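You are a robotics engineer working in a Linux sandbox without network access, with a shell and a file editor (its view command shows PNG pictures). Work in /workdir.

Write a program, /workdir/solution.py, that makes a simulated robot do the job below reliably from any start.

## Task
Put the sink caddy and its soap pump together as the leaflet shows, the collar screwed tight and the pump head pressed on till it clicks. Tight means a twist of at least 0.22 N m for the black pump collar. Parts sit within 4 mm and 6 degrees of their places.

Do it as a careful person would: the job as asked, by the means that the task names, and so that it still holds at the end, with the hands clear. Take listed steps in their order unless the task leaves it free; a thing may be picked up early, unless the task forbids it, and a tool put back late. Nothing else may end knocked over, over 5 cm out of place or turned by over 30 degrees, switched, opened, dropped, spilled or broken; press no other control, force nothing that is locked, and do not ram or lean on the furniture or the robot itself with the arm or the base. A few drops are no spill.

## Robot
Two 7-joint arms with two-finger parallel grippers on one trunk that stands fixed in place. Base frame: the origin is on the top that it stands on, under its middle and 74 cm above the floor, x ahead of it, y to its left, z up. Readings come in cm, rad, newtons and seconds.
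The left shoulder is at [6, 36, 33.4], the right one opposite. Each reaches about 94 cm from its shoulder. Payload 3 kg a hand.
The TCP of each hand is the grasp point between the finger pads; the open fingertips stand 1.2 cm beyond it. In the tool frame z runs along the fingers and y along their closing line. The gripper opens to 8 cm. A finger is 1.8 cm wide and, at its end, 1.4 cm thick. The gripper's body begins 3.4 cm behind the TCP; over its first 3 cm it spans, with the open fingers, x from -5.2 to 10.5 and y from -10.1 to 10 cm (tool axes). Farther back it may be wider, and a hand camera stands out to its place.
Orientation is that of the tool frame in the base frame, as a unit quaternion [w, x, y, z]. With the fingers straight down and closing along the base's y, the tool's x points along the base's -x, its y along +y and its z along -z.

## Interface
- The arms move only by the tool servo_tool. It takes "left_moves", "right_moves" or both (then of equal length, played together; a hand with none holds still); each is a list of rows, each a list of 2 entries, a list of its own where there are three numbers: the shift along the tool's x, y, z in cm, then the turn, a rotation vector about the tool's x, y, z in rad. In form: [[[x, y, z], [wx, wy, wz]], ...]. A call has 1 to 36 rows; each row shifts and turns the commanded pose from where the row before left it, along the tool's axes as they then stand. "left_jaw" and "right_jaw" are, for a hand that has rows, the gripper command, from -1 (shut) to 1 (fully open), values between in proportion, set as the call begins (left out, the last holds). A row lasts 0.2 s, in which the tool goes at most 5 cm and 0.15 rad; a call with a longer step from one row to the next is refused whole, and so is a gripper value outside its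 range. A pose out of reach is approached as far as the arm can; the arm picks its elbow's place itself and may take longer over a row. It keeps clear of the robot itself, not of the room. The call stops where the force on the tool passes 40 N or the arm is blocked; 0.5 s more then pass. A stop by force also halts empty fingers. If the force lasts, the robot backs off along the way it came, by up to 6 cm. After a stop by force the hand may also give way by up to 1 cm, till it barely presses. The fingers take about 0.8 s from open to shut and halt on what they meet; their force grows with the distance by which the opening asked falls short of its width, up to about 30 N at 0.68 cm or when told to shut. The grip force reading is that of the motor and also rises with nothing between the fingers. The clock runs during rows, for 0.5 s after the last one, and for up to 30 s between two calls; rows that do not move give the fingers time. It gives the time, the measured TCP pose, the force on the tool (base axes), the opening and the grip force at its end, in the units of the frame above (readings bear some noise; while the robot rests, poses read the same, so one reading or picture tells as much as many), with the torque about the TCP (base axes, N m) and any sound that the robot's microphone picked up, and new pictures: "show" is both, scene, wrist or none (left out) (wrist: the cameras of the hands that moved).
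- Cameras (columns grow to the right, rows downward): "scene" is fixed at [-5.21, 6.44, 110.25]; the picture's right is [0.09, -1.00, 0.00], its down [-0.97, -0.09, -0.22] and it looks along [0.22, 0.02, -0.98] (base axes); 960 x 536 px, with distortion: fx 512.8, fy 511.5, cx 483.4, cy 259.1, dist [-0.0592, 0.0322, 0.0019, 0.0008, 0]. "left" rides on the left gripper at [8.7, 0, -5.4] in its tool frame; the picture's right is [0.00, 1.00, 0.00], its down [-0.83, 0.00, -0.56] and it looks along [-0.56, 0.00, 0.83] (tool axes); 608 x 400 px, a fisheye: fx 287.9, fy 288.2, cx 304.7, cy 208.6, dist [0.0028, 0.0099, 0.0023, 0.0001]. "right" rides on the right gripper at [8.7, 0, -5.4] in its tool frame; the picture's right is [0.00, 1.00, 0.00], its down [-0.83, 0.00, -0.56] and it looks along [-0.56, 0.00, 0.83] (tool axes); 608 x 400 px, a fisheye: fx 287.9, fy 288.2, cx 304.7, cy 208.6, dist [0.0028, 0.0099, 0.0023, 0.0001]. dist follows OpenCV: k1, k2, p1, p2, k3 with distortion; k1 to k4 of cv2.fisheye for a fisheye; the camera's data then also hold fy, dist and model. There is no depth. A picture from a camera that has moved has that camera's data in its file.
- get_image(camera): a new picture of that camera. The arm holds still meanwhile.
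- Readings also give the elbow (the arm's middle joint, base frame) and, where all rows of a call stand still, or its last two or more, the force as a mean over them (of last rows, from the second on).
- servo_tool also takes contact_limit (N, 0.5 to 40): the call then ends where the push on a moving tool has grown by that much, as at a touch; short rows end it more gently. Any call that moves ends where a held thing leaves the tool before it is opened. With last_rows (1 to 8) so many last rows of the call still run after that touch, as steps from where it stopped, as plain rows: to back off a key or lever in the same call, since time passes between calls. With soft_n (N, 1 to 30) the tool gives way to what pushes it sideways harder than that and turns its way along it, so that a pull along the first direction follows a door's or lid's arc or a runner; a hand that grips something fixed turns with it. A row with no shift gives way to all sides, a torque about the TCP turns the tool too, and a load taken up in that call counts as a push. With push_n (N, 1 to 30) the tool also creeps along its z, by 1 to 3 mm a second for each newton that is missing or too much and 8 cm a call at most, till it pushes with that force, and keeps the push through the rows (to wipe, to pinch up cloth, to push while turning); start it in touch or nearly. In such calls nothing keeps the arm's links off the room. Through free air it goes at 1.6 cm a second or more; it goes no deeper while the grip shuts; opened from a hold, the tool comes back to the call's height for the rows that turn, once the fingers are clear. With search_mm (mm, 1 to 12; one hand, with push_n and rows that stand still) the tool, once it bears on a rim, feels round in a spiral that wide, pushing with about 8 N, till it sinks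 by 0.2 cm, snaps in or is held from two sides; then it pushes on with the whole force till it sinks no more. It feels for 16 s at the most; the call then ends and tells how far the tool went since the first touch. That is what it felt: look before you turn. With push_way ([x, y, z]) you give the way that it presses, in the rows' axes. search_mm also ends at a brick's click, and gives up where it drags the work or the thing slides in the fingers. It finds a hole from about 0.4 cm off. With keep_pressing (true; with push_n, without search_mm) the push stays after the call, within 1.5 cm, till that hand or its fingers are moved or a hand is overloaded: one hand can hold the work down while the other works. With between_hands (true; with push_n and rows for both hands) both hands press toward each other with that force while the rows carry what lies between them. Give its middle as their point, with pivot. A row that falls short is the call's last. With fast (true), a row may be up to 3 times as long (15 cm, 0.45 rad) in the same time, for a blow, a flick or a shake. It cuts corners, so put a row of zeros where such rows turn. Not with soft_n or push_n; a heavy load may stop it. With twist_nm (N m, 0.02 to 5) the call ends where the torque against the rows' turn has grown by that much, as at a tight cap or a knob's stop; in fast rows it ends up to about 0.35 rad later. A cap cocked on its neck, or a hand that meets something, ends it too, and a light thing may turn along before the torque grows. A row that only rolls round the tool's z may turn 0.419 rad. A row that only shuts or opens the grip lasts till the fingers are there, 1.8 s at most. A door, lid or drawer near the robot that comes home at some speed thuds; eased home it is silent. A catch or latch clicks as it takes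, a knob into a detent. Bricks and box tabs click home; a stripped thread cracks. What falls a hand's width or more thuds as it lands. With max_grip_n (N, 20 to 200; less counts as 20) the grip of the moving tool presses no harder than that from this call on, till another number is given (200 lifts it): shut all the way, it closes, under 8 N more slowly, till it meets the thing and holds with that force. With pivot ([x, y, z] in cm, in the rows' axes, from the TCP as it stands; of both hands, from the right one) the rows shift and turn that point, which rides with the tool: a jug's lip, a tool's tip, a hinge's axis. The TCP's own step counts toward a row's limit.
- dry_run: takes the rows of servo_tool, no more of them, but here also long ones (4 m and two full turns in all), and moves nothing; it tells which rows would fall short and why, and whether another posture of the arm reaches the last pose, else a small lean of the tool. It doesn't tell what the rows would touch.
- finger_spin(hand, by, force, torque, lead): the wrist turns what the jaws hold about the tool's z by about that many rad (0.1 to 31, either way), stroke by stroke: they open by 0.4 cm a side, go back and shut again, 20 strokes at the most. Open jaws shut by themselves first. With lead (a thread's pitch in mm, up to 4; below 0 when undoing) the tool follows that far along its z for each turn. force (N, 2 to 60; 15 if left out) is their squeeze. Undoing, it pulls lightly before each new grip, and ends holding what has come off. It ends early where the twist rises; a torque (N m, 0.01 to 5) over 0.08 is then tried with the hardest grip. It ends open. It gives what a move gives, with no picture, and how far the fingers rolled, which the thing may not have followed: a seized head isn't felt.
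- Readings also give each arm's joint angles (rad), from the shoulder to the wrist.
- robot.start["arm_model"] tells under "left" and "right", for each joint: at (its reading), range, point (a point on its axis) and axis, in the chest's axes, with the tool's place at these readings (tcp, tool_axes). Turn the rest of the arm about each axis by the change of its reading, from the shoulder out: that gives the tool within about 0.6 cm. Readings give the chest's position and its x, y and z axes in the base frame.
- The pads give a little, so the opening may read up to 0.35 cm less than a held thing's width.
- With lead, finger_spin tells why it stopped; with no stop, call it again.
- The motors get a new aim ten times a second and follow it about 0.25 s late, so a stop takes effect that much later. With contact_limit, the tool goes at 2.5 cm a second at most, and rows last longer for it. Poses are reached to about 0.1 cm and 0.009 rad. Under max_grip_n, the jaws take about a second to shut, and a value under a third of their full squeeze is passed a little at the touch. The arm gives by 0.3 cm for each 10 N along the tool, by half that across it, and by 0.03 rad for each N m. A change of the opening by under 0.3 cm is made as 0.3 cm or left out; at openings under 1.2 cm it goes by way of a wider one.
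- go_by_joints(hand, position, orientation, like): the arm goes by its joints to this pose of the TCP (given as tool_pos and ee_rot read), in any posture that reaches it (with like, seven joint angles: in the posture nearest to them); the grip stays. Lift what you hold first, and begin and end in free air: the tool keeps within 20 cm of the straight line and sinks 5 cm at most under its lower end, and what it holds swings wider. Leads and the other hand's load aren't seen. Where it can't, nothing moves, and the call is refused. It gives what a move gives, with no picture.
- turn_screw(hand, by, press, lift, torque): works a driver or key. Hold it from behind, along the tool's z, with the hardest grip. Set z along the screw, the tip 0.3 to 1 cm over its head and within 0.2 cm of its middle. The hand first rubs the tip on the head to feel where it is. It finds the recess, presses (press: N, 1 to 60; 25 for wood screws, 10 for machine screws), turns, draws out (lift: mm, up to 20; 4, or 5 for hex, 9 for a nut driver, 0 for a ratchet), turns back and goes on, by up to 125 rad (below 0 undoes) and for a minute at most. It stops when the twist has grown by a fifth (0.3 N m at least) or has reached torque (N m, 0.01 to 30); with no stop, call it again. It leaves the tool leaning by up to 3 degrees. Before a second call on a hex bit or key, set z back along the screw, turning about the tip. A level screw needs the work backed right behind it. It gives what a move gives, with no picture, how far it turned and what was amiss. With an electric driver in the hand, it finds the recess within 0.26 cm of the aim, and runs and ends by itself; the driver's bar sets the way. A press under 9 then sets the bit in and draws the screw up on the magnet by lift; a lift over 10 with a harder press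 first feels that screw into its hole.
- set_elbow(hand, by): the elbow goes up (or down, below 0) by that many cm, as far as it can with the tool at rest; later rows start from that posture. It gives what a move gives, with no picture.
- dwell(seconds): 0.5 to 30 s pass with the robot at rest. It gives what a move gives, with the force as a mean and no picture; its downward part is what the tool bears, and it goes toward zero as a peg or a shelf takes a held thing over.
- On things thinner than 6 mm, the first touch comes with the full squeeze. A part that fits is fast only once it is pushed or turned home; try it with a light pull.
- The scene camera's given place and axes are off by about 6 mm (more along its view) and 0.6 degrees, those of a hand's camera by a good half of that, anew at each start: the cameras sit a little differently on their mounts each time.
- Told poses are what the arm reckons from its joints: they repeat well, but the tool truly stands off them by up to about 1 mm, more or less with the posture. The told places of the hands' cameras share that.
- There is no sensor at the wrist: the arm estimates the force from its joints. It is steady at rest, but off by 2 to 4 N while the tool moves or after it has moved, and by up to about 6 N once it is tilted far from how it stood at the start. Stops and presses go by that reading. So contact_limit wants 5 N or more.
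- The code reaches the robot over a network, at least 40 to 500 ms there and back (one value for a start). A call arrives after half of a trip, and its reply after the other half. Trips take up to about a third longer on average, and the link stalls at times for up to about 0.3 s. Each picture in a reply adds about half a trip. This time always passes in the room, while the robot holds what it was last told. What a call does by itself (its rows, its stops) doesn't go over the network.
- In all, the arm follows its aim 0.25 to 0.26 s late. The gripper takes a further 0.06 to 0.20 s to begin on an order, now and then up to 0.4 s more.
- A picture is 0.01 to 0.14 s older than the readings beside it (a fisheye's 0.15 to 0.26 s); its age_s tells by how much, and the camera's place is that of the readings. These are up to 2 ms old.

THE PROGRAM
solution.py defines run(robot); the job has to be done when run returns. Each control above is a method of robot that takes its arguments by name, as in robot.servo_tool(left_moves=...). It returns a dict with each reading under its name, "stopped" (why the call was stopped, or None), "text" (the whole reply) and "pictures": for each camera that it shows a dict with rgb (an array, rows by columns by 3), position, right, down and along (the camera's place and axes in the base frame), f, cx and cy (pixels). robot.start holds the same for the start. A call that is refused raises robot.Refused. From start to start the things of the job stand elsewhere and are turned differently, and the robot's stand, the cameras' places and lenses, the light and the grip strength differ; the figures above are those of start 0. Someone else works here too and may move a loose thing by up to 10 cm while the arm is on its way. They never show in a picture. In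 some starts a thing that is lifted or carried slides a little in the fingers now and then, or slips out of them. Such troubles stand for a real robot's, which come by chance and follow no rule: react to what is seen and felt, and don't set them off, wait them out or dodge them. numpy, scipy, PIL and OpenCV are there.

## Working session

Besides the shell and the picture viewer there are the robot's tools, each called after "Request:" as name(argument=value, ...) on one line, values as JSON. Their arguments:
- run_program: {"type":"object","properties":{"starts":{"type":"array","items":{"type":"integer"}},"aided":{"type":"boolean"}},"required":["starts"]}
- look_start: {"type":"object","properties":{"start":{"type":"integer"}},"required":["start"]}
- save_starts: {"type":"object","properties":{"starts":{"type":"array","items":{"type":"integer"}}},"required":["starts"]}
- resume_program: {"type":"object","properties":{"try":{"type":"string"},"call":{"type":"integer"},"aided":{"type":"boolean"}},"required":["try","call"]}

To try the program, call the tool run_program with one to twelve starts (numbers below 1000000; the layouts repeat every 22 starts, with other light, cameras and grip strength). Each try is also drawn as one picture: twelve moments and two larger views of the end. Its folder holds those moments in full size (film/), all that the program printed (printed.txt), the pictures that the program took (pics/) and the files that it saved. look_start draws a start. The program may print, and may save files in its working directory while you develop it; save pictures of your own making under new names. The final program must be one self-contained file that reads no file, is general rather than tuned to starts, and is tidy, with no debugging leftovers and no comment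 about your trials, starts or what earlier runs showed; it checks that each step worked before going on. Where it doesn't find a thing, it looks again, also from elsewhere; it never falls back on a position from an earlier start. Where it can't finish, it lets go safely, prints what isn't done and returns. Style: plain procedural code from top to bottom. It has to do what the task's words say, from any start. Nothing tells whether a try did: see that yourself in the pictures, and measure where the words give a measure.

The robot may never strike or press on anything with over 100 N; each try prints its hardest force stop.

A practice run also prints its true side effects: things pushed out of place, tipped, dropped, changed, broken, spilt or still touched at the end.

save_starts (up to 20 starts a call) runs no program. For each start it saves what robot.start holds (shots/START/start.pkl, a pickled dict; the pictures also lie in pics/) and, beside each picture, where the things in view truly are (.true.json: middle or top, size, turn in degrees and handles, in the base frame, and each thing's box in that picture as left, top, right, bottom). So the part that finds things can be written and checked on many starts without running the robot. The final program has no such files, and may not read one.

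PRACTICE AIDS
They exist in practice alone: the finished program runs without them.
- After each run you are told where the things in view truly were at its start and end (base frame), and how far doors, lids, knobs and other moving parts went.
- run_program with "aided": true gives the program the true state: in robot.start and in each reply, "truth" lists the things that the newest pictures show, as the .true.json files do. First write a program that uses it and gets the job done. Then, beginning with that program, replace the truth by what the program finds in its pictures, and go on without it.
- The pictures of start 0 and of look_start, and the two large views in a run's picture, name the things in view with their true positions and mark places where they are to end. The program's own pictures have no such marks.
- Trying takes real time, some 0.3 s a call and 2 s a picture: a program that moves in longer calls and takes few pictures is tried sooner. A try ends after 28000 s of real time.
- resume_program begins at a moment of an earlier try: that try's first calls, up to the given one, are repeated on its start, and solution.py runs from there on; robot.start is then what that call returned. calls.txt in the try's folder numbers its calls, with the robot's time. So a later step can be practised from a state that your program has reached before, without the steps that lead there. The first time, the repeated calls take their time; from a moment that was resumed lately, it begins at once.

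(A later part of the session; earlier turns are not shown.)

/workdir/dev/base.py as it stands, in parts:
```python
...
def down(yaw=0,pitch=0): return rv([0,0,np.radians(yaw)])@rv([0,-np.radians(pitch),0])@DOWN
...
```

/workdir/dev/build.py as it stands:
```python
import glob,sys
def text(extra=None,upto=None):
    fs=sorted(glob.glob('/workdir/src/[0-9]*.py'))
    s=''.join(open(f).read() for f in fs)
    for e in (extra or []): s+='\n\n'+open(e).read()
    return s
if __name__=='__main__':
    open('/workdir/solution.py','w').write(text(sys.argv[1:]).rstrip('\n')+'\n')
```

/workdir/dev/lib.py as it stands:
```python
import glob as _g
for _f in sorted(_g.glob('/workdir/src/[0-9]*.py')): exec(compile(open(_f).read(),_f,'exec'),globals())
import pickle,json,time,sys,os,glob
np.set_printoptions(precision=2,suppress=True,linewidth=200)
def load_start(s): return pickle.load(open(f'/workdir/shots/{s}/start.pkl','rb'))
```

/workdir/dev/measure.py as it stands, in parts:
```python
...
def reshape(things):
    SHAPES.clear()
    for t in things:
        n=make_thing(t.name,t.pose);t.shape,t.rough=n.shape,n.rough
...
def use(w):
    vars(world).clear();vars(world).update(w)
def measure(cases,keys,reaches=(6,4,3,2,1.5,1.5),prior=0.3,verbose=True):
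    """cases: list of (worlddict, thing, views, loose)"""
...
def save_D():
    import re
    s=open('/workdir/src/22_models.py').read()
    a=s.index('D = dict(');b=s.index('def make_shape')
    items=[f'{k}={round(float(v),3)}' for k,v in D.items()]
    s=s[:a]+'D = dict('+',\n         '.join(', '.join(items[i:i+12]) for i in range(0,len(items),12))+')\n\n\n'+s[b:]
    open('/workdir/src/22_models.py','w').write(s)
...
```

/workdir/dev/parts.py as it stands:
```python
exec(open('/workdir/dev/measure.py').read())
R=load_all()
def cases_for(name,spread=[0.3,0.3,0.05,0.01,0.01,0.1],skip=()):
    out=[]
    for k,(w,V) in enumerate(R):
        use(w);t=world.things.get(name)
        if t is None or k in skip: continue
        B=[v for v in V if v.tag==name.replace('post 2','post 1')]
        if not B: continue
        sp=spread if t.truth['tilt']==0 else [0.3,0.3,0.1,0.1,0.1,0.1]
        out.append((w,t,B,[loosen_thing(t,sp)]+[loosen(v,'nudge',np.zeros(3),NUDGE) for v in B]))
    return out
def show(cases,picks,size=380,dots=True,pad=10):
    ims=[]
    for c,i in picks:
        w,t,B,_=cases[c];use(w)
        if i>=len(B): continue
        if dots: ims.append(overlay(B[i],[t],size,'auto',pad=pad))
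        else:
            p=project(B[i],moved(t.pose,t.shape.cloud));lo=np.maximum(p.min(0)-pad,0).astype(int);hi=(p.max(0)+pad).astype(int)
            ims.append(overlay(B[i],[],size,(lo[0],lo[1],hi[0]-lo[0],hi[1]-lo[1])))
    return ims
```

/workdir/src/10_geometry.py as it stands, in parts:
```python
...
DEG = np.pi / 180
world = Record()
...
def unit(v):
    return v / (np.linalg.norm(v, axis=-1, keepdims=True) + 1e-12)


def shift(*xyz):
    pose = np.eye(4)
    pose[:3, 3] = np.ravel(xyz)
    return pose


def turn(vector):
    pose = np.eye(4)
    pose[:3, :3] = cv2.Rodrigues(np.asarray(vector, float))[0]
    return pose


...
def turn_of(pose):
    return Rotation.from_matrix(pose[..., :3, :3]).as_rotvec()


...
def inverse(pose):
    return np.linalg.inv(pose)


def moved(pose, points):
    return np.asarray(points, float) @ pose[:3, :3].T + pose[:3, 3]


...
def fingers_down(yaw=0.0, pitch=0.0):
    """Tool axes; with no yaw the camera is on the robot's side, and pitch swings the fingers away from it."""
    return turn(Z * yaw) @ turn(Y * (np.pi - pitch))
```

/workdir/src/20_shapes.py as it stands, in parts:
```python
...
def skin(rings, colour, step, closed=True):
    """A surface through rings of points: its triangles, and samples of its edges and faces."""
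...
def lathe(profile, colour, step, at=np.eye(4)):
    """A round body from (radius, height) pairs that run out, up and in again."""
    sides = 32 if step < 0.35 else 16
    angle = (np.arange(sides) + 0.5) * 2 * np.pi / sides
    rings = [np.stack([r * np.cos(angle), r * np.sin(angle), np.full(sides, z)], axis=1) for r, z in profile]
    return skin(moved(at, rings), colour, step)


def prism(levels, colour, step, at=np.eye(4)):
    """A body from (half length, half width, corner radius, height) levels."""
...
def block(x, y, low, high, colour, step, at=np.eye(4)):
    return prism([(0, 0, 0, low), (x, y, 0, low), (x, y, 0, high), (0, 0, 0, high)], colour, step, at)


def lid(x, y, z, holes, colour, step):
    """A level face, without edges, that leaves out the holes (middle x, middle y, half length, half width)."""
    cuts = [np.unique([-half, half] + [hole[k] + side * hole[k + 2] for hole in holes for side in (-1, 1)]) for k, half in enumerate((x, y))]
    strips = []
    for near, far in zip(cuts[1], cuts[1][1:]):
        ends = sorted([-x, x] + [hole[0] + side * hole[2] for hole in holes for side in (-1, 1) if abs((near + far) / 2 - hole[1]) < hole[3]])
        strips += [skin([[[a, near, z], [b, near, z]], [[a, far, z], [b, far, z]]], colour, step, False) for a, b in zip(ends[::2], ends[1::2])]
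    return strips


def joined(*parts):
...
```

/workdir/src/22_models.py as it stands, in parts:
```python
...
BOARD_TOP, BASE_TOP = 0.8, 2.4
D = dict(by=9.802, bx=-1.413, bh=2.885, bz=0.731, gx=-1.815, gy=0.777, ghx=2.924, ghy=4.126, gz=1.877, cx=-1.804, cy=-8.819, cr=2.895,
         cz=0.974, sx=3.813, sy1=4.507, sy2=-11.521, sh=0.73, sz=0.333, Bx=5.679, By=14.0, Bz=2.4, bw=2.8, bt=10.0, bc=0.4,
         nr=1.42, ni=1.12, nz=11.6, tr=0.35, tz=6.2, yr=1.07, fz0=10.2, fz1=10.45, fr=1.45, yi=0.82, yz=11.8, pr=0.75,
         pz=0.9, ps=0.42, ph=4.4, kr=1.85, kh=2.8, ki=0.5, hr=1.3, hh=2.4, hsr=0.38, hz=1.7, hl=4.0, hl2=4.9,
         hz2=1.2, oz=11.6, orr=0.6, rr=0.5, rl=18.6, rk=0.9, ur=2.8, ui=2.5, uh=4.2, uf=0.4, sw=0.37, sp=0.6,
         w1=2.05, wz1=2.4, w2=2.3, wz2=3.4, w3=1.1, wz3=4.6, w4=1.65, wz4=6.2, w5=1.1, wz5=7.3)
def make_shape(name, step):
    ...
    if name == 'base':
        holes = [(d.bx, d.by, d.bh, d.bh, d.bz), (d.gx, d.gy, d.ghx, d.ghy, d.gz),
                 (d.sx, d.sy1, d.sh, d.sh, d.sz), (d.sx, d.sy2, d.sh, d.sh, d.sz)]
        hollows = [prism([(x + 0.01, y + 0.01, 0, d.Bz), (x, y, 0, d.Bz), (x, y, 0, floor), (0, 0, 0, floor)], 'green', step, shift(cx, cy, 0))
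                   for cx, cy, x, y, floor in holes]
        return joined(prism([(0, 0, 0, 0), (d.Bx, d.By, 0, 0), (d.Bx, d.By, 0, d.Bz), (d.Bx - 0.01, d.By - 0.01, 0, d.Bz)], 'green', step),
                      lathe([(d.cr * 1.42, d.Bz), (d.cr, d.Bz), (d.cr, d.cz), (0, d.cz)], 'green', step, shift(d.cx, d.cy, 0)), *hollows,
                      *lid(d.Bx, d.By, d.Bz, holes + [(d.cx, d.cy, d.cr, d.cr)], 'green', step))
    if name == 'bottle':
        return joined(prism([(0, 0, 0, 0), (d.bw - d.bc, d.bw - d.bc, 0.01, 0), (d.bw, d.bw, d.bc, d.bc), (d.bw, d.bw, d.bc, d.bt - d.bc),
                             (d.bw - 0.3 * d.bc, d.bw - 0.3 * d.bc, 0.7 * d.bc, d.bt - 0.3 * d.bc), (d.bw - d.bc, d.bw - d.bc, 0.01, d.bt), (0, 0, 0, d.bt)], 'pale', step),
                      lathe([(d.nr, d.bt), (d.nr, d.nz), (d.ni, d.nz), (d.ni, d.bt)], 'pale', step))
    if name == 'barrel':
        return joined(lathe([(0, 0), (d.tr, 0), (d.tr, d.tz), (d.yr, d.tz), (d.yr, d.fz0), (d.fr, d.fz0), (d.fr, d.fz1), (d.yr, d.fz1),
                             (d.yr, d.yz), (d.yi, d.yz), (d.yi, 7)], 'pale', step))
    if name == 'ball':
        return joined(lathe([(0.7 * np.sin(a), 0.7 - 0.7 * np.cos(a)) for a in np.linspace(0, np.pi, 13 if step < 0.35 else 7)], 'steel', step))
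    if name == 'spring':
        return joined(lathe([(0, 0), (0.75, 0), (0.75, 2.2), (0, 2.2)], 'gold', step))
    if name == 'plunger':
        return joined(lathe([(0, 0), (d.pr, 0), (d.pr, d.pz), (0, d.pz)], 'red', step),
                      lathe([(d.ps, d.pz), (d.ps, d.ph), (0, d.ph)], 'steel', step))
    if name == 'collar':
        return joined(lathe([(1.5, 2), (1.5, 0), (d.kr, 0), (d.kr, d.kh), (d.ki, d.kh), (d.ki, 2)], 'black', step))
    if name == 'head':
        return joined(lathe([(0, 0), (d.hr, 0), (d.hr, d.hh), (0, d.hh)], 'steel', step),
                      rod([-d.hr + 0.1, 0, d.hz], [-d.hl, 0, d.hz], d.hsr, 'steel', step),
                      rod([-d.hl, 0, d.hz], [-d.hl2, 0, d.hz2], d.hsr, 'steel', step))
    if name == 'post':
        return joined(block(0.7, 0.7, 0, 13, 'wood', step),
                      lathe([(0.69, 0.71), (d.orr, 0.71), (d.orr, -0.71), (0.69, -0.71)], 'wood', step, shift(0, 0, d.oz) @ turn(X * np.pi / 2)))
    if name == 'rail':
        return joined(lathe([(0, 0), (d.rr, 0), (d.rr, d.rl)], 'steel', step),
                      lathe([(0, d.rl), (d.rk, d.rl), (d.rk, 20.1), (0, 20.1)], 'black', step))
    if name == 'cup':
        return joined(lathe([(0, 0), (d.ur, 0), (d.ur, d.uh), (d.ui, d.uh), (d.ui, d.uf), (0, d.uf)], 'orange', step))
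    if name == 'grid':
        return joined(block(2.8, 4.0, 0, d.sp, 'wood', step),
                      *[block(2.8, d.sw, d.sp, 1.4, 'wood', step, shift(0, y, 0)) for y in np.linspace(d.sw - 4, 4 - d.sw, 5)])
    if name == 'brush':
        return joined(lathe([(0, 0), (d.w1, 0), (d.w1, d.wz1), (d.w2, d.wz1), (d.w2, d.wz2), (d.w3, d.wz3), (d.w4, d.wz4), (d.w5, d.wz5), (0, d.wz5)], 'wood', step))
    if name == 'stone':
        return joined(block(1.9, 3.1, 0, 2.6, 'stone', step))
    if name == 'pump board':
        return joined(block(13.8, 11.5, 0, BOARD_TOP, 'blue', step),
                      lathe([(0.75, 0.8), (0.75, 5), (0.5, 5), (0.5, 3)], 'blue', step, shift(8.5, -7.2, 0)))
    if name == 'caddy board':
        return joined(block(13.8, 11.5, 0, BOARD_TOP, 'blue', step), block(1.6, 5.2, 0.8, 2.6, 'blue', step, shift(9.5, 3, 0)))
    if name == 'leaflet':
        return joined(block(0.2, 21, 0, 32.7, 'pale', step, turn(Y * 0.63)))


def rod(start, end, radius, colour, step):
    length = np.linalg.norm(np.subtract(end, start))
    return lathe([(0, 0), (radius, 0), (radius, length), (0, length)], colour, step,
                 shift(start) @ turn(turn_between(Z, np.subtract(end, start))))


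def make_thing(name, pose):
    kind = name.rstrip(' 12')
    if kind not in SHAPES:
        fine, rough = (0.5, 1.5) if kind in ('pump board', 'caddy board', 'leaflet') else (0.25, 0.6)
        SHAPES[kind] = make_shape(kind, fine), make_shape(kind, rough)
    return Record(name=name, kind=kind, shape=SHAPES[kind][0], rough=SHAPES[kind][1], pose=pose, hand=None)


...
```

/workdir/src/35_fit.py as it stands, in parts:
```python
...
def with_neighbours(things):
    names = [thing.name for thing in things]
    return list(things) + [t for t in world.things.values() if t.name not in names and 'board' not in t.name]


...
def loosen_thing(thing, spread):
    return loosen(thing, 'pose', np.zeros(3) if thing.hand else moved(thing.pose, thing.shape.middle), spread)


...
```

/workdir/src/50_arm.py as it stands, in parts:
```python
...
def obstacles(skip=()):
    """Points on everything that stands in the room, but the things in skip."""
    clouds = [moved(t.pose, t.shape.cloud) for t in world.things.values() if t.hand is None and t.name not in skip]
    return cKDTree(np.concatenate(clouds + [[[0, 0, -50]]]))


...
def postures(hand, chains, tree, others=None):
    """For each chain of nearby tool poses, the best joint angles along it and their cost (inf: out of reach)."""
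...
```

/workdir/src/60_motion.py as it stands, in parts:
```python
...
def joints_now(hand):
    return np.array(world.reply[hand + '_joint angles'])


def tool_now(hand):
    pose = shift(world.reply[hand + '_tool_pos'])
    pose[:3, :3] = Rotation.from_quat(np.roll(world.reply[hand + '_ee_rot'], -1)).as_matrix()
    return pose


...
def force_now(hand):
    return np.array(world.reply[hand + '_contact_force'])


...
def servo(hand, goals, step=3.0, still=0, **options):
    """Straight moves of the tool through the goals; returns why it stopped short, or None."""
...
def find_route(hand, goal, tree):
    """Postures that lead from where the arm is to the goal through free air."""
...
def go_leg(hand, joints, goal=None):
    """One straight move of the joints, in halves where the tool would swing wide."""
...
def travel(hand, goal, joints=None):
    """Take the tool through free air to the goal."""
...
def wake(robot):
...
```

View /tmp/a.png

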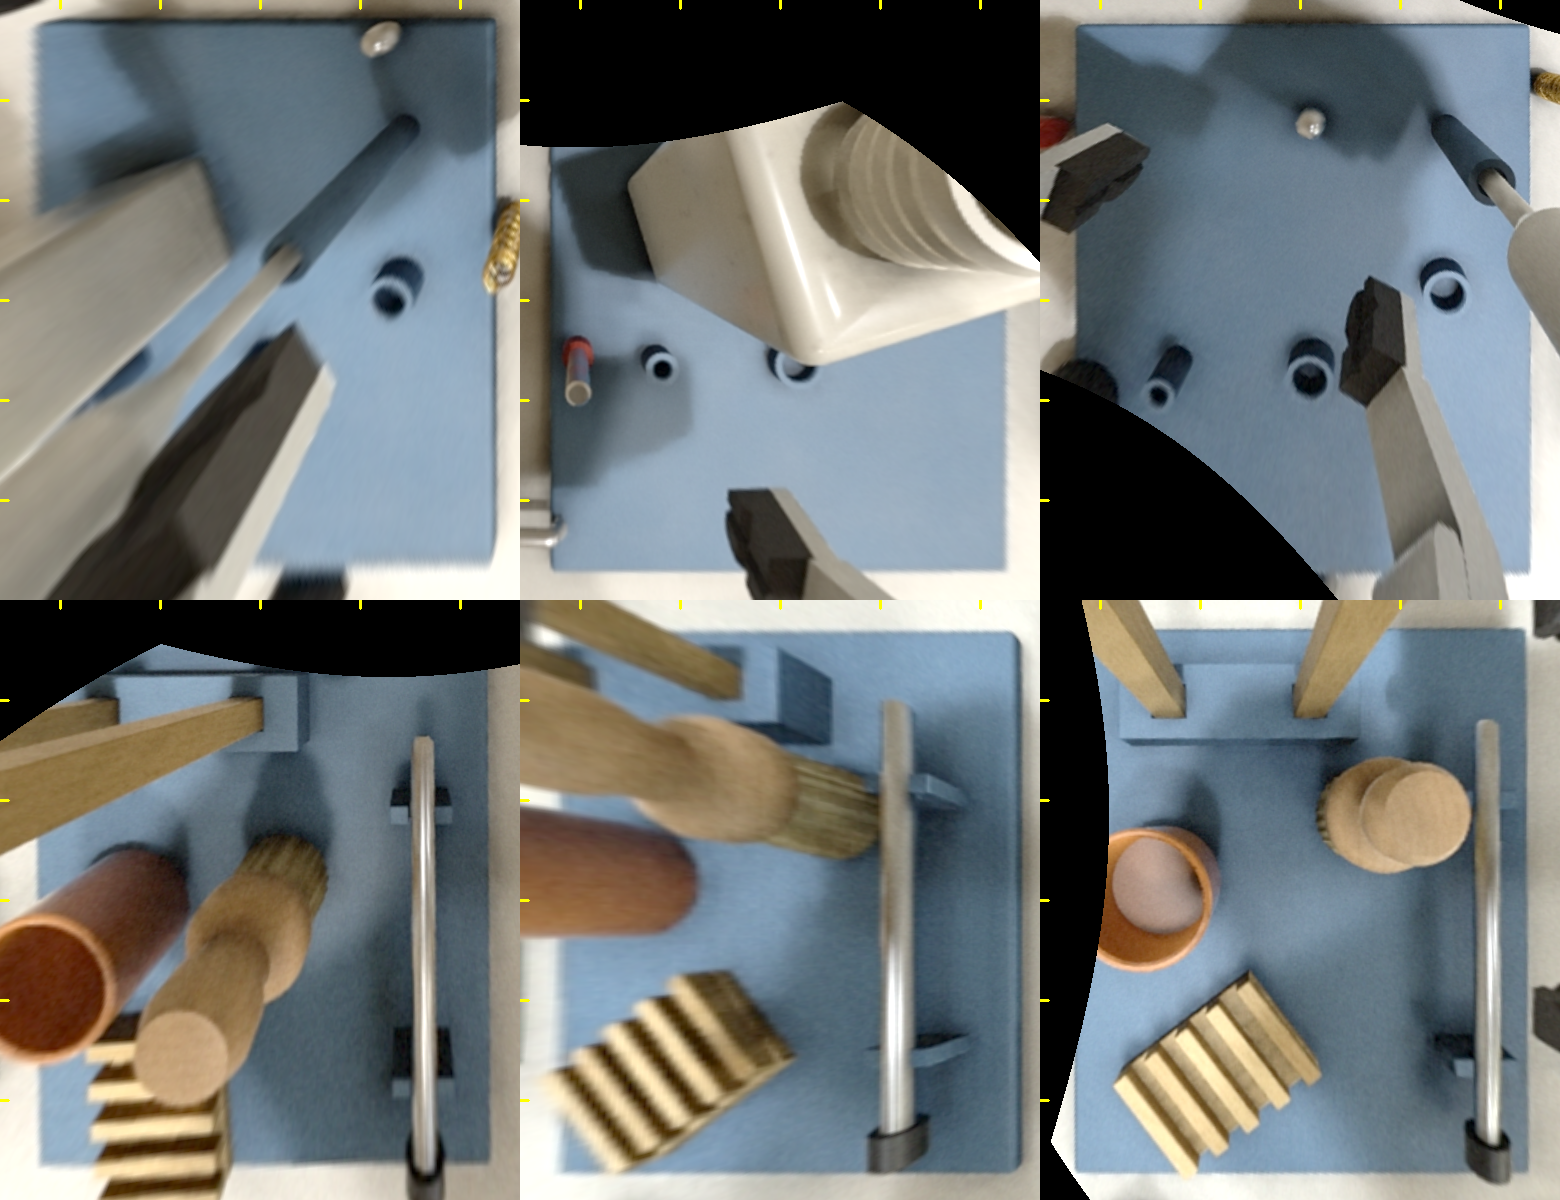

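```bash
cd /workdir && python - <<'E'
s=open('src/20_shapes.py').read()
s=s.replace('''def lid(x,''','''def pebble(x, y, high, radius, colour, step):
    """A block with rounded edges."""
    arc = [(radius * (1 - np.sin(a)), radius * (1 - np.cos(a))) for a in np.linspace(0.02, np.pi / 2, 4)]
    levels = [(inset, rise) for inset, rise in arc] + [(inset, high - rise) for inset, rise in arc[::-1]]
    return prism([(0, 0, 0, 0)] + [(x - inset, y - inset, radius - inset, z) for inset, z in levels] + [(0, 0, 0, high)], colour, step)


def lid(x,''')
open('src/20_shapes.py','w').write(s)
s=open('src/22_models.py').read()
a=s.index("    if name == 'bottle':");b=s.index("def rod(")
s=s[:a]+'''    if name == 'bottle':
        return joined(pebble(d.bw, d.bw, d.bt, d.bc, 'pale', step),
                      lathe([(d.nr, d.bt), (d.nr, d.nz), (d.ni, d.nz), (d.ni, d.bt)], 'pale', step))
    if name == 'barrel':
        return joined(lathe([(0, 0), (d.tr, 0), (d.tr, d.tz), (d.yr0, d.tz), (d.yr, d.tz + 0.2), (d.yr, d.fz0), (d.fr, d.fz0), (d.fr, d.fz1), (d.yr2, d.fz1),
                             (d.yr2, d.yz), (d.yi + 0.1, d.yz), (d.yi, d.yz2), (d.yi, 7)], 'pale', step))
    if name == 'ball':
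        return joined(lathe([(d.ball * np.sin(a), 0.7 - d.ball * np.cos(a)) for a in np.linspace(0, np.pi, 13 if step < 0.35 else 7)], 'steel', step))
    if name == 'spring':
        return joined(lathe([(d.qi, 0.1), (d.qr, d.q0), (d.qr, d.q1), (d.qi, d.q1), (d.qi, 0.1)], 'gold', step))
    if name == 'plunger':
        return joined(lathe([(0, 0), (d.pr, 0), (d.pr, d.pz), (0, d.pz)], 'red', step),
                      lathe([(d.ps, d.pz), (d.ps, d.ph), (0, d.ph)], 'steel', step))
    if name == 'collar':
        return joined(lathe([(1.5, 2), (1.5, 0), (d.kr, 0), (d.kr, d.kh2), (d.kr2, d.kh), (d.ki, d.kh), (d.ki, 2)], 'black', step))
    if name == 'head':
        return joined(lathe([(0, 0), (d.hr, 0), (d.hr, d.hh2), (d.hr2, d.hh), (0, d.hh)], 'steel', step),
                      pipe([[-d.hr, 0, d.hz], [-d.hl, 0, d.hz1], [-d.hl1, 0, d.hz3], [-d.hl2, 0, d.hz2]], d.hsr, 'steel', step))
    if name == 'post':
        return joined(block(d.ow, d.ow, 0, d.oh, 'wood', step),
                      lathe([(0.69, 0.71), (d.orr, 0.71), (d.orr, -0.71), (0.69, -0.71)], 'wood', step, shift(0, 0, d.oz) @ turn(X * np.pi / 2)))
    if name == 'rail':
        return joined(lathe([(0, 0), (d.rr0, 0), (d.rr, d.rz), (d.rr, d.rl)], 'steel', step),
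                      lathe([(0, d.rl), (d.rk, d.rl), (d.rk, d.rt - 0.15), (d.rk - 0.15, d.rt), (0, d.rt)], 'black', step))
    if name == 'cup':
        return joined(lathe([(0, 0), (d.ur, 0), (d.ur, d.uh), (d.ui, d.uh), (d.ui, d.uf), (0, d.uf)], 'orange', step))
    if name == 'grid':
        return joined(block(d.gw, d.gl, 0, d.sp, 'wood', step),
                      *[block(d.gw, d.sw, d.sp, d.gh, 'wood', step, shift(0, y, 0)) for y in np.linspace(-d.sy, d.sy, 5)])
    if name == 'brush':
        return joined(lathe([(0, 0), (d.w0, 0), (d.w1, d.wz1), (d.w2, d.wz1), (d.w2, d.wz2), (d.w6, d.wz6), (d.w3, d.wz3), (d.w7, d.wz7), (d.w4, d.wz4), (d.w5, d.wz5), (0, d.wz5)], 'wood', step))
    if name == 'stone':
        return joined(pebble(d.ew, d.el, d.eh, d.er, 'stone', step))
    if name in ('pump board', 'caddy board'):
        plate = block(d.Px, d.Py, 0, BOARD_TOP, 'blue', step)
        plate.triangles = plate.triangles[:0]
    if name == 'pump board':
        return joined(plate, *[lathe([(r, BOARD_TOP), (r, z), (r - 0.3, z), (r - 0.3, BOARD_TOP)], 'blue', step, shift(x, y, 0))
                               for x, y, r, z in ((d.ax, d.ay, d.ar, 5), (d.ax1, d.ay1, d.ar1, d.az1), (d.ax2, d.ay2, d.ar2, d.az2), (d.ax3, d.ay3, d.ar3, d.az3))])
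    if name == 'caddy board':
        return joined(plate, block(d.tx, d.ty, BOARD_TOP, 2.8, 'blue', step, shift(d.tcx, d.tcy, 0)),
                      *[block(d.vx, d.vy, BOARD_TOP, d.vz, 'blue', step, shift(x, d.vcy, 0)) for x in (d.vx1, d.vx2)])
    if name == 'leaflet':
        return joined(block(0.2, 21, 0, 32.7, 'pale', step, turn(Y * 0.63)))


def pipe(path, radius, colour, step):
    """A round bar along a path in the x-z plane, closed at its end."""
    angle = (np.arange(16 if step < 0.35 else 8) + 0.5)[:, None] * np.pi / (8 if step < 0.35 else 4)
    rings = [point + radius * (np.cos(angle) * Y + np.sin(angle) * np.cross(way, Y))
             for point, way in zip(np.array(path), unit(np.gradient(path, axis=0)))]
    return skin(rings + [rings[0] * 0 + path[-1]], colour, step)


'''+s[s.index("def make_thing("):]
s=s.replace("D = dict(","D = dict(yr0=0.9,yr2=1.07,yz2=11.65,ball=0.7,qi=0.55,qr=0.72,q0=0.1,q1=2.1,kh2=2.5,kr2=1.65,hh2=2.2,hr2=1.1,hz1=1.7,hl1=4.5,hz3=1.55,ow=0.7,oh=13.0,rr0=0.35,rz=0.2,rt=20.1,gw=2.8,gl=4.0,gh=1.4,sy=3.6,w0=2.1,w6=1.9,wz6=4.0,w7=1.5,wz7=5.6,ew=1.9,el=3.1,eh=2.6,er=0.4,Px=13.8,Py=11.5,ax=8.5,ay=-7.2,ar=0.7,ax1=1.1,ay1=-7.0,ar1=1.1,az1=1.5,ax2=-3,ay2=-0.5,ar2=1.1,az2=1.6,ax3=-3,ay3=6.2,ar3=0.8,az3=2.0,tx=1.7,ty=5.5,tcx=9.5,tcy=3.0,vx=0.4,vy=1.4,vz=2.6,vcy=-8.1,vx1=5.2,vx2=-6.8,\n")
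open('src/22_models.py','w').write(s)
s=open('src/35_fit.py').read()
s=s.replace(" if t.name not in names and 'board' not in t.name]"," if t.name not in names]")
open('src/35_fit.py','w').write(s)
E
cat > /tmp/t4.py <<'E'
exec(open('/workdir/dev/parts.py').read())
D.update(tz=6.6,fz0=10.4,fz1=10.6,w5=1.3)
for w,V in R: use(w);reshape(world.things.values())
TIGHT=[0.2,0.2,0.03,0.005,0.005,0.1]
def go(n,keys,skip=(),reaches=(4,3,3,2,2,1.5,1.5)):
    C=cases_for(n,TIGHT,skip)
    measure(C,keys.split(),reaches)
    for w,t,B,l in C: print('   ',moved(t.pose,t.shape.middle)-t.truth['centre'],end='')
    print()
    return C
go('bottle','bw bt bc nr ni nz',(2,))
go('barrel','tr tz yr0 yr fz0 fz1 fr yr2 yz yi yz2')
go('ball','ball')
go('spring','qi qr q0 q1')
go('plunger','pr pz ps ph',(1,2))
go('collar','kr kh2 kr2 kh ki',(1,))
go('head','hr hh2 hr2 hh hz hl hz1 hl1 hz3 hl2 hz2 hsr')
go('post 1','ow oh orr oz')
go('rail','rr0 rr rz rl rk rt')
go('cup','ur uh ui uf',(1,))
go('grid','gw gl sp sw gh sy',(1,))
go('brush','w0 w1 wz1 w2 wz2 w6 wz6 w3 wz3 w7 wz7 w4 wz4 w5 wz5')
go('stone','ew el eh er')
for n,keys in (('pump board','Px Py ax ay ar ax1 ay1 ar1 az1 ax2 ay2 ar2 az2 ax3 ay3 ar3 az3'),('caddy board','tx ty tcx tcy vx vy vz vcy vx1 vx2')):
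    C=[]
    for w,V in R:
        use(w);t=world.things[n];B=[v for v in V if v.tag!='base' and v.hand==('left' if n[0]=='p' else 'right')][::2]
        C.append((w,t,B,[loosen_thing(t,TIGHT)]))
    measure(C,keys.split(),(6,4,3,2,2,1.5))
save_D()
E
time python /tmp/t4.py
```

```text
bottle med res 0.20 bw=2.805(±0.007), bt=10.005(±0.022), bc=0.494(±0.025), nr=1.472(±0.005), ni=1.131(±0.005), nz=11.578(±0.017)
    [ 0.02  0.02 -0.02]    [ 0.03  0.05 -0.03]
barrel med res 0.19 tr=0.365(±0.009), tz=6.535(±0.029), yr0=0.900(±0.300), yr=1.090(±0.004), fz0=10.550(±0.024), fz1=10.824(±0.023), fr=1.500(±0.004), yr2=1.090(±0.003), yz=11.774(±0.023), yi=0.744(±0.005), yz2=11.625(±0.030)
    [ 0.03 -0.01 -0.02]    [ 0.02  0.03 -0.01]    [ 0.02 -0.02 -0.02]
ball med res 0.49 ball=0.656(±0.007)
    [ 0.13  0.05 -0.01]    [0.04 0.06 0.01]    [ 0.06 -0.   -0.  ]
spring med res 0.55 qi=0.604(±0.007), qr=0.712(±0.004), q0=0.052(±0.031), q1=2.115(±0.027)
    [ 0.05  0.07 -0.02]    [ 0.02  0.05 -0.02]    [ 0.02  0.04 -0.01]
plunger med res 0.30 pr=0.718(±0.010), pz=0.894(±0.038), ps=0.455(±0.006), ph=4.281(±0.034)
    [ 0.12  0.02 -0.05]
collar med res 0.18 kr=1.896(±0.007), kh2=2.179(±0.038), kr2=1.612(±0.005), kh=2.783(±0.017), ki=0.500(±0.006)
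    [-0.    0.07 -0.03]    [ 0.07 -0.01 -0.03]
head med res 0.18 hr=1.311(±0.005), hh2=2.123(±0.024), hr2=1.105(±0.005), hh=2.333(±0.022), hz=1.720(±0.037), hl=4.020(±0.140), hz1=1.752(±0.039), hl1=4.357(±0.104), hz3=1.594(±0.111), hl2=4.704(±0.032), hz2=1.120(±0.033), hsr=0.348(±0.004)
    [ 0.06  0.03 -0.03]    [ 0.    0.07 -0.03]    [-0.02 -0.04 -0.03]
post med res 0.14 ow=0.692(±0.002), oh=12.949(±0.022), orr=0.567(±0.006), oz=11.607(±0.025)
    [ 0.01 -0.03 -0.01]    [ 0.01  0.01 -0.05]    [-0.04 -0.01 -0.02]
rail med res 0.44 rr0=0.304(±0.130), rr=0.470(±0.003), rz=0.119(±0.065), rl=18.524(±0.062), rk=0.849(±0.007), rt=20.141(±0.061)
    [ 0.01  0.05 -0.05]    [ 0.02  0.09 -0.05]    [-0.07  0.04  0.02]
cup med res 0.21 ur=2.833(±0.005), uh=3.992(±0.012), ui=2.467(±0.004), uf=0.383(±0.027)
    [ 0.02 -0.01 -0.09]    [-0.02 -0.   -0.06]
grid med res 0.21 gw=2.796(±0.005), gl=4.009(±0.008), sp=0.586(±0.012), sw=0.396(±0.002), gh=1.314(±0.012), sy=3.627(±0.005)
    [-0.04  0.05 -0.05]    [-0.03 -0.02 -0.03]
brush med res 0.21 w0=2.196(±0.009), w1=2.133(±0.024), wz1=2.824(±0.027), w2=2.333(±0.004), wz2=3.674(±0.024), w6=1.900(±0.300), wz6=4.000(±0.300), w3=1.313(±0.014), wz3=4.491(±0.029), w7=1.603(±0.018), wz7=5.521(±0.089), w4=1.674(±0.007), wz4=6.502(±0.025), w5=1.315(±0.004), wz5=7.112(±0.018)
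    [ 0.01 -0.01 -0.09]    [ 0.02  0.04 -0.1 ]    [-0.06 -0.02 -0.07]
stone med res 0.22 ew=1.902(±0.010), el=3.110(±0.009), eh=2.574(±0.024), er=0.379(±0.030)
    [ 0.02  0.03 -0.04]    [ 0.01  0.04 -0.03]    [-0.02  0.01 -0.01]
pump board med res 0.43 Px=13.734(±0.002), Py=11.434(±0.002), ax=8.531(±0.005), ay=-7.186(±0.006), ar=0.765(±0.003), ax1=1.003(±0.006), ay1=-6.967(±0.006), ar1=1.138(±0.004), az1=1.511(±0.007), ax2=-2.984(±0.008), ay2=-0.473(±0.007), ar2=1.131(±0.005), az2=1.568(±0.008), ax3=-2.964(±0.008), ay3=6.200(±0.008), ar3=0.750(±0.005), az3=2.098(±0.010)
caddy board med res 0.47 tx=1.680(±0.004), ty=5.492(±0.007), tcx=9.457(±0.005), tcy=3.020(±0.007), vx=0.385(±0.005), vy=1.371(±0.006), vz=2.813(±0.009), vcy=-8.053(±0.007), vx1=4.955(±0.008), vx2=-7.066(±0.007)
real	1m11.233s
user	1m12.500s
sys	0m3.348s
```

```bash
cd /workdir
head -30 runs/007_start13/calls.txt | cut -c1-260; grep -c . runs/007_start13/calls.txt; grep -i "troub" runs/007_start*/printed.txt | cut -c1-330; python - <<'E'
import pickle
st=pickle.load(open('/workdir/shots/0/start.pkl','rb'))
m=st['arm_model']['left'];print(m['range']);print(m['point'],m['axis'],m['at'])
E
```

```text
1 2.8 s go_by_joints
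2 4.9 s go_by_joints
3 7.6 s go_by_joints
4 7.7 s get_image
5 12.1 s go_by_joints
6 15.3 s go_by_joints
7 15.4 s get_image
8 18.4 s go_by_joints
9 21.0 s go_by_joints
10 21.1 s get_image
11 25.0 s go_by_joints
12 25.1 s get_image
13 30.6 s go_by_joints
14 30.7 s get_image
15 35.7 s go_by_joints
16 35.8 s get_image
17 38.2 s go_by_joints
18 39.7 s go_by_joints
19 39.9 s get_image
20 43.7 s go_by_joints
21 43.8 s get_image
22 48.3 s go_by_joints
23 51.7 s go_by_joints
24 51.8 s get_image
25 54.7 s go_by_joints
26 54.8 s get_image
27 59.5 s go_by_joints
28 63.0 s go_by_joints
29 63.1 s get_image
30 68.1 s go_by_joints
178
runs/007_start13/printed.txt:TROUBLE collar the left arm refused a move (it found no way there; nothing moved)
runs/007_start13/printed.txt:TROUBLE collar the left arm refused a move (it found no way there; nothing moved)
runs/007_start13/printed.txt:TROUBLE head the left arm refused a move (it found no way there; nothing moved)
runs/007_start13/printed.txt:TROUBLE grid the right arm was stopped (stopped (right hand): the force on the tool passed its limit at 40 N (the readings are from after the stop); the commanded pose is now the measured one)
runs/007_start13/printed.txt:TROUBLE grid the right arm was stopped (stopped (right hand): the force on the tool passed its limit at 45 N (the readings are from after the stop); the commanded pose is now the measured one)
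runs/007_start13/printed.txt:TROUBLE stone the right arm refused a move (it found no way there; nothing moved)
runs/007_start13/printed.txt:TROUBLE stone the right arm refused a move (it found no way there; nothing moved)
runs/007_start16/printed.txt:TROUBLE spring no free way for the left arm
runs/007_start16/printed.txt:TROUBLE head the left arm refused a move (it found no way there; nothing moved)
runs/007_start16/printed.txt:TROUBLE head the left arm refused a move (it found no way there; nothing moved)
runs/007_start16/printed.txt:TROUBLE head the left arm refused a move (it found no way there; nothing moved)
runs/007_start16/printed.txt:TROUBLE cup the right arm refused a move (it found no way there; nothing moved)
runs/007_start7/printed.txt:TROUBLE spring no free way for the left arm
runs/007_start7/printed.txt:TROUBLE plunger no free way for the left arm
runs/007_start7/printed.txt:TROUBLE collar the left arm refused a move (it found no way there; nothing moved)
runs/007_start7/printed.txt:TROUBLE collar the left arm refused a move (it found no way there; nothing moved)
runs/007_start7/printed.txt:TROUBLE head no free way for the left arm
[[-2.86234, 2.86234], [-1.72788, 1.72788], [-2.86234, 2.86234], [0.10472, 3.03687], [-2.86234, 2.86234], [-0.57596, 3.12414], [-3.64774, 2.07694]]
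[[6.0, 36.0, 0.0], [6.0, 36.0, 0.0], [-4.97, 32.84, 29.47], [2.41, 34.99, 32.45], [38.9, 45.61, 22.51], [38.9, 45.61, 22.51], [47.34, 48.07, 11.8]] [[0.0, 0.0, -1.0], [-0.2768, 0.9609, 0.0], [0.3472, 0.1, -0.9324], [-0.2796, 0.9601, -0.0011], [-0.8572, -0.2491, 0.4507], [-0.2788, 0.9603, 0.0006], [0.0005, -0.0004, 1.0]] [-0.28047, -0.36966, -0.00314, 2.40803, -0.00192, 1.10357, -0.28292]
```

```bash
cd /workdir && cat > dev/exp1.py <<'E'
import pickle
def log(*a):
    print(*a,file=open('log.txt','a'))
def run(robot):
    np.set_printoptions(precision=3,suppress=True,linewidth=200)
    wake(robot);world.walls=(75,58)
    travel('right',shift(42,-38,42)@fingers_down(0));travel('left',shift(42,30,35)@fingers_down(0))
    rng=np.random.default_rng(int(abs(robot.start['right_tool_pos'][1])*100))
    h='left'
    def err(g): 
        t=tool_now(h);return np.r_[(t-g)[:3,3]*10,turn_of(t@inverse(g))/DEG]
    if robot.start['right_tool_pos'][1]<0 and robot.start['right_tool_pos'][1]>-3:
        for k in range(4):
            g=shift(33+k,12,30)@fingers_down(k*0.5-0.7);travel(h,g);log('travel',err(g))
            g=shift(0,0,-4)@g;servo(h,[g]);log('down4',err(g),force_now(h))
            for j in range(3):
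                g=shift(*rng.normal(0,0.07,2),0)@g;servo(h,[shift(g[:3,3]-tool_now(h)[:3,3])@world.aims[h]]);log(' side',err(g),'cmd',err(world.aims[h])[:3])
                for i in range(2):
                    servo(h,[shift(g[:3,3]-tool_now(h)[:3,3])@world.aims[h]]);log('  fix',err(g),'cmd',err(world.aims[h])[:3])
            for j in range(4):
                g=shift(0,0,-0.3)@g;servo(h,[shift(0,0,-0.3)@world.aims[h]],step=0.15,contact_limit=6);log(' down.3',err(g),'cmd',err(world.aims[h])[:3],force_now(h))
            for j in range(3):
                g=shift(*rng.normal(0,0.1,2),0)@g;servo(h,[shift(0,0,0.4)@g,g],step=0.2);log(' hop',err(g))
                e=shift(g[:3,3]-tool_now(h)[:3,3]);g2=e@g;servo(h,[shift(0,0,0.4)@g2,g2],step=0.2);log('  hop2',err(g))
    else:
        travel('right',shift(42,-38,42)@fingers_down(0))
        h='right';out=[];tree=obstacles();world.walls=(90,90)
        while len(out)<70:
            a=rng.uniform(-0.2,1.3);r=rng.uniform(12,30)
            g=shift(6+r*np.cos(a),-36+r*np.sin(a),rng.uniform(17,22))@fingers_down(rng.uniform(-np.pi,np.pi),rng.uniform(-0.5,0.45))
            q,c=postures(h,[[g]],tree)
            if not np.isfinite(c[0]): continue
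            q=q[0,0];q0=joints_now(h)
            if np.abs(q-q0).max()>2.5 and rng.random()<0.9: continue
            try: legs=find_route(h,q,tree)
            except Trouble: log('noroute');continue
            for l in legs:
                q0=joints_now(h)
                try: go_leg(h,l);ok=1
                except Trouble as e: ok=0;log(e)
                out.append((ok,q0,l,joints_now(h),world.reply['t']))
                if not ok: break
        pickle.dump((out,robot.start),open('legs.pkl','wb'))
E
python dev/build.py dev/exp1.py && python - <<'E'
import pickle
for s in range(8): print(s,pickle.load(open(f'/workdir/shots/{s}/start.pkl','rb'))['right_tool_pos'])
E
```

```text
0 [66.94, -2.75, 28.13]
1 [66.27, 1.9, 24.63]
2 [48.51, 0.38, 34.05]
3 [56.22, 3.11, 34.02]
4 [54.92, 10.66, 33.13]
5 [63.46, -2.23, 31.37]
6 [53.18, -30.18, 27.05]
7 [66.63, -13.65, 25.97]
```

Request:
run_program(starts=[0,2,3], aided=true)

```text
start 0: the program ran to its end; ended at 107 s after 86 calls; force stops 0; side effects: none; picture: runs/008_start0/film.png
truly, at the start (base frame, cm): square soap bottle middle [35.6, 48.0, 6.3], turned 75.0 degrees; white pump barrel middle [46.7, 26.8, 6.7], turned -89.0 degrees; steel valve ball middle [49.2, 31.7, 1.5], turned 37.0 degrees; pump spring middle [26.1, 23.2, 1.9], turned -16.0 degrees; pump plunger middle [35.7, 35.2, 3.0], turned -1.0 degrees; square rail post middle [46.9, -18.1, 7.5], turned -2.0 degrees; square rail post middle [46.7, -24.5, 7.5], turned -2.0 degrees; steel cloth rail middle [35.5, -32.0, 2.7], turned -92.0 degrees; slatted drip grid middle [23.1, -17.6, 1.4], turned 96.0 degrees; scouring stone middle [9.2, -21.1, 1.3], turned -164.0 degrees; orange brush cup middle [40.2, -16.2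, 2.9], turned -18.0 degrees; wooden palm brush middle [38.2, -25.3, 4.5], turned -92.0 degrees; black pump collar middle [22.9, 36.8, 1.9], turned -4.0 degrees; steel pump head middle [17.1, 43.4, 1.2], turned 161.0 degrees; caddy leaflet middle [63.8, 5.5, 13.3], turned -89.0 degrees; blue pump board middle [38.1, 33.9, 2.5], turned -89.0 degrees
truly, at the end (base frame, cm): square soap bottle middle [35.6, 48.0, 6.3], turned 75.0 degrees; white pump barrel middle [46.7, 26.8, 6.7], turned -89.0 degrees; steel valve ball middle [49.2, 31.7, 1.5], turned 37.0 degrees; pump spring middle [26.1, 23.2, 1.9], turned -16.0 degrees; pump plunger middle [35.7, 35.2, 3.0], turned -1.0 degrees; square rail post middle [46.9, -18.1, 7.5], turned -2.0 degrees; square rail post middle [46.7, -24.5, 7.5], turned -2.0 degrees; steel cloth rail middle [35.5, -32.0, 2.7], turned -92.0 degrees; slatted drip grid middle [23.1, -17.6, 1.4], turned 96.0 degrees; scouring stone middle [9.2, -21.1, 1.3], turned -164.0 degrees; orange brush cup middle [40.2, -16.2, 2.9], turned -18.0 degrees; wooden palm brush middle [38.2, -25.3, 4.5], turned -92.0 degrees; black pump collar middle [22.9, 36.8, 1.9], turned -4.0 degrees; steel pump head middle [17.1, 43.4, 1.2], turned 161.0 degrees; green caddy base middle [34.0, 5.8, 1.2], turned -90.0 degrees; caddy leaflet middle [63.8, 5.5, 13.3], turned -89.0 degrees

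start 2: the program ran to its end; ended at 263 s after 96 calls; force stops 0; side effects: none; picture: runs/008_start2/film.png
truly, at the start (base frame, cm): square soap bottle middle [44.1, 38.6, 6.6], turned 79.0 degrees; white pump barrel middle [45.3, 32.6, 6.7], turned -90.0 degrees; steel valve ball middle [25.3, 30.1, 1.5], turned 161.0 degrees; pump spring middle [44.5, 44.7, 1.9], turned -150.0 degrees; pump plunger middle [41.3, 47.0, 3.0], turned -122.0 degrees; square rail post middle [46.3, -12.0, 7.5], turned 0.0 degrees; square rail post middle [46.3, -18.4, 7.5], turned 0.0 degrees; steel cloth rail middle [35.2, -26.3, 2.7], turned -90.0 degrees; slatted drip grid middle [28.3, -34.2, 1.1], turned -125.0 degrees; scouring stone middle [16.9, -13.5, 1.3], turned -28.0 degrees; orange brush cup middle [34.2, -10.5, 2.9], turned -90.0 degrees; wooden palm brush middle [41.3, -14.3, 4.5], turned 108.0 degrees; black pump collar middle [29.9, 43.5, 2.2], turned 148.0 degrees; steel pump head middle [17.4, 53.6, 1.2], turned -43.0 degrees; blue pump board middle [36.8, 39.8, 2.5], turned -90.0 degrees; caddy leaflet middle [64.2, 16.0, 13.3], turned -91.0 degrees
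truly, at the end (base frame, cm): square soap bottle middle [44.1, 38.6, 6.6], turned 79.0 degrees; white pump barrel middle [45.3, 32.6, 6.7], turned -90.0 degrees; steel valve ball middle [25.3, 30.1, 1.5], turned 161.0 degrees; pump spring middle [44.5, 44.7, 1.9], turned -150.0 degrees; pump plunger middle [41.3, 47.0, 3.0], turned -122.0 degrees; square rail post middle [46.3, -12.0, 7.5], turned 0.0 degrees; square rail post middle [46.3, -18.4, 7.5], turned 0.0 degrees; steel cloth rail middle [35.2, -26.3, 2.7], turned -90.0 degrees; slatted drip grid middle [28.3, -34.2, 1.1], turned -125.0 degrees; scouring stone middle [16.9, -13.5, 1.3], turned -28.0 degrees; orange brush cup middle [34.2, -10.5, 2.9], turned -90.0 degrees; wooden palm brush middle [41.3, -14.3, 4.5], turned 108.0 degrees; black pump collar middle [29.9, 43.5, 2.2], turned 148.0 degrees; steel pump head middle [17.4, 53.6, 1.2], turned -43.0 degrees; blue caddy board middle [36.8, -18.2, 1.4], turned -90.0 degrees; blue pump board middle [36.8, 39.8, 2.5], turned -90.0 degrees

start 3: the program ran to its end; ended at 274 s after 95 calls; force stops 1, the hardest at 40 N; side effects: none; picture: runs/008_start3/film.png
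truly, at the start (base frame, cm): square soap bottle middle [43.1, 52.9, 6.6], turned -5.0 degrees; white pump barrel middle [40.3, 37.6, 6.7], turned -90.0 degrees; steel valve ball middle [34.7, 32.5, 0.7], turned 75.0 degrees; pump spring middle [29.2, 35.0, 1.9], turned -65.0 degrees; pump plunger middle [25.7, 32.3, 2.2], turned 52.0 degrees; square rail post middle [41.7, -9.1, 7.5], turned -5.0 degrees; square rail post middle [41.2, -15.4, 7.5], turned -5.0 degrees; steel cloth rail middle [29.5, -22.4, 2.7], turned -95.0 degrees; slatted drip grid middle [23.1, -27.8, 1.2], turned 8.0 degrees; scouring stone middle [15.9, -15.9, 1.8], turned 98.0 degrees; orange brush cup middle [33.3, -7.8, 2.9], turned -95.0 degrees; wooden palm brush middle [32.6, -15.7, 4.5], turned -95.0 degrees; black pump collar middle [13.1, 54.8, 1.4], turned -8.0 degrees; steel pump head middle [25.4, 51.9, 2.0], turned 155.0 degrees; caddy leaflet middle [58.6, 16.6, 13.3], turned -92.0 degrees; blue pump board middle [31.8, 44.8, 2.5], turned -90.0 degrees
truly, at the end (base frame, cm): square soap bottle middle [43.1, 52.9, 6.6], turned -5.0 degrees; white pump barrel middle [40.3, 37.6, 6.7], turned -90.0 degrees; steel valve ball middle [34.7, 32.5, 0.7], turned 75.0 degrees; pump spring middle [29.2, 35.0, 1.9], turned -65.0 degrees; pump plunger middle [25.7, 32.3, 2.2], turned 52.0 degrees; square rail post middle [47.8, -12.2, 7.5], turned -15.0 degrees; square rail post middle [46.1, -18.4, 7.5], turned -15.0 degrees; steel cloth rail middle [33.3, -23.1, 2.7], turned -105.0 degrees; slatted drip grid middle [23.7, -28.3, 0.7], turned 0.0 degrees; scouring stone middle [17.1, -15.3, 1.3], turned 113.0 degrees; orange brush cup middle [39.5, -9.4, 2.9], turned -104.0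 degrees; wooden palm brush middle [31.4, -9.2, 4.5], turned -100.0 degrees; black pump collar middle [13.1, 54.8, 1.4], turned -8.0 degrees; steel pump head middle [25.4, 51.9, 2.0], turned 155.0 degrees; blue caddy board middle [37.0, -15.8, 1.4], turned -105.0 degrees; caddy leaflet middle [58.6, 16.6, 13.3], turned -92.0 degrees
```

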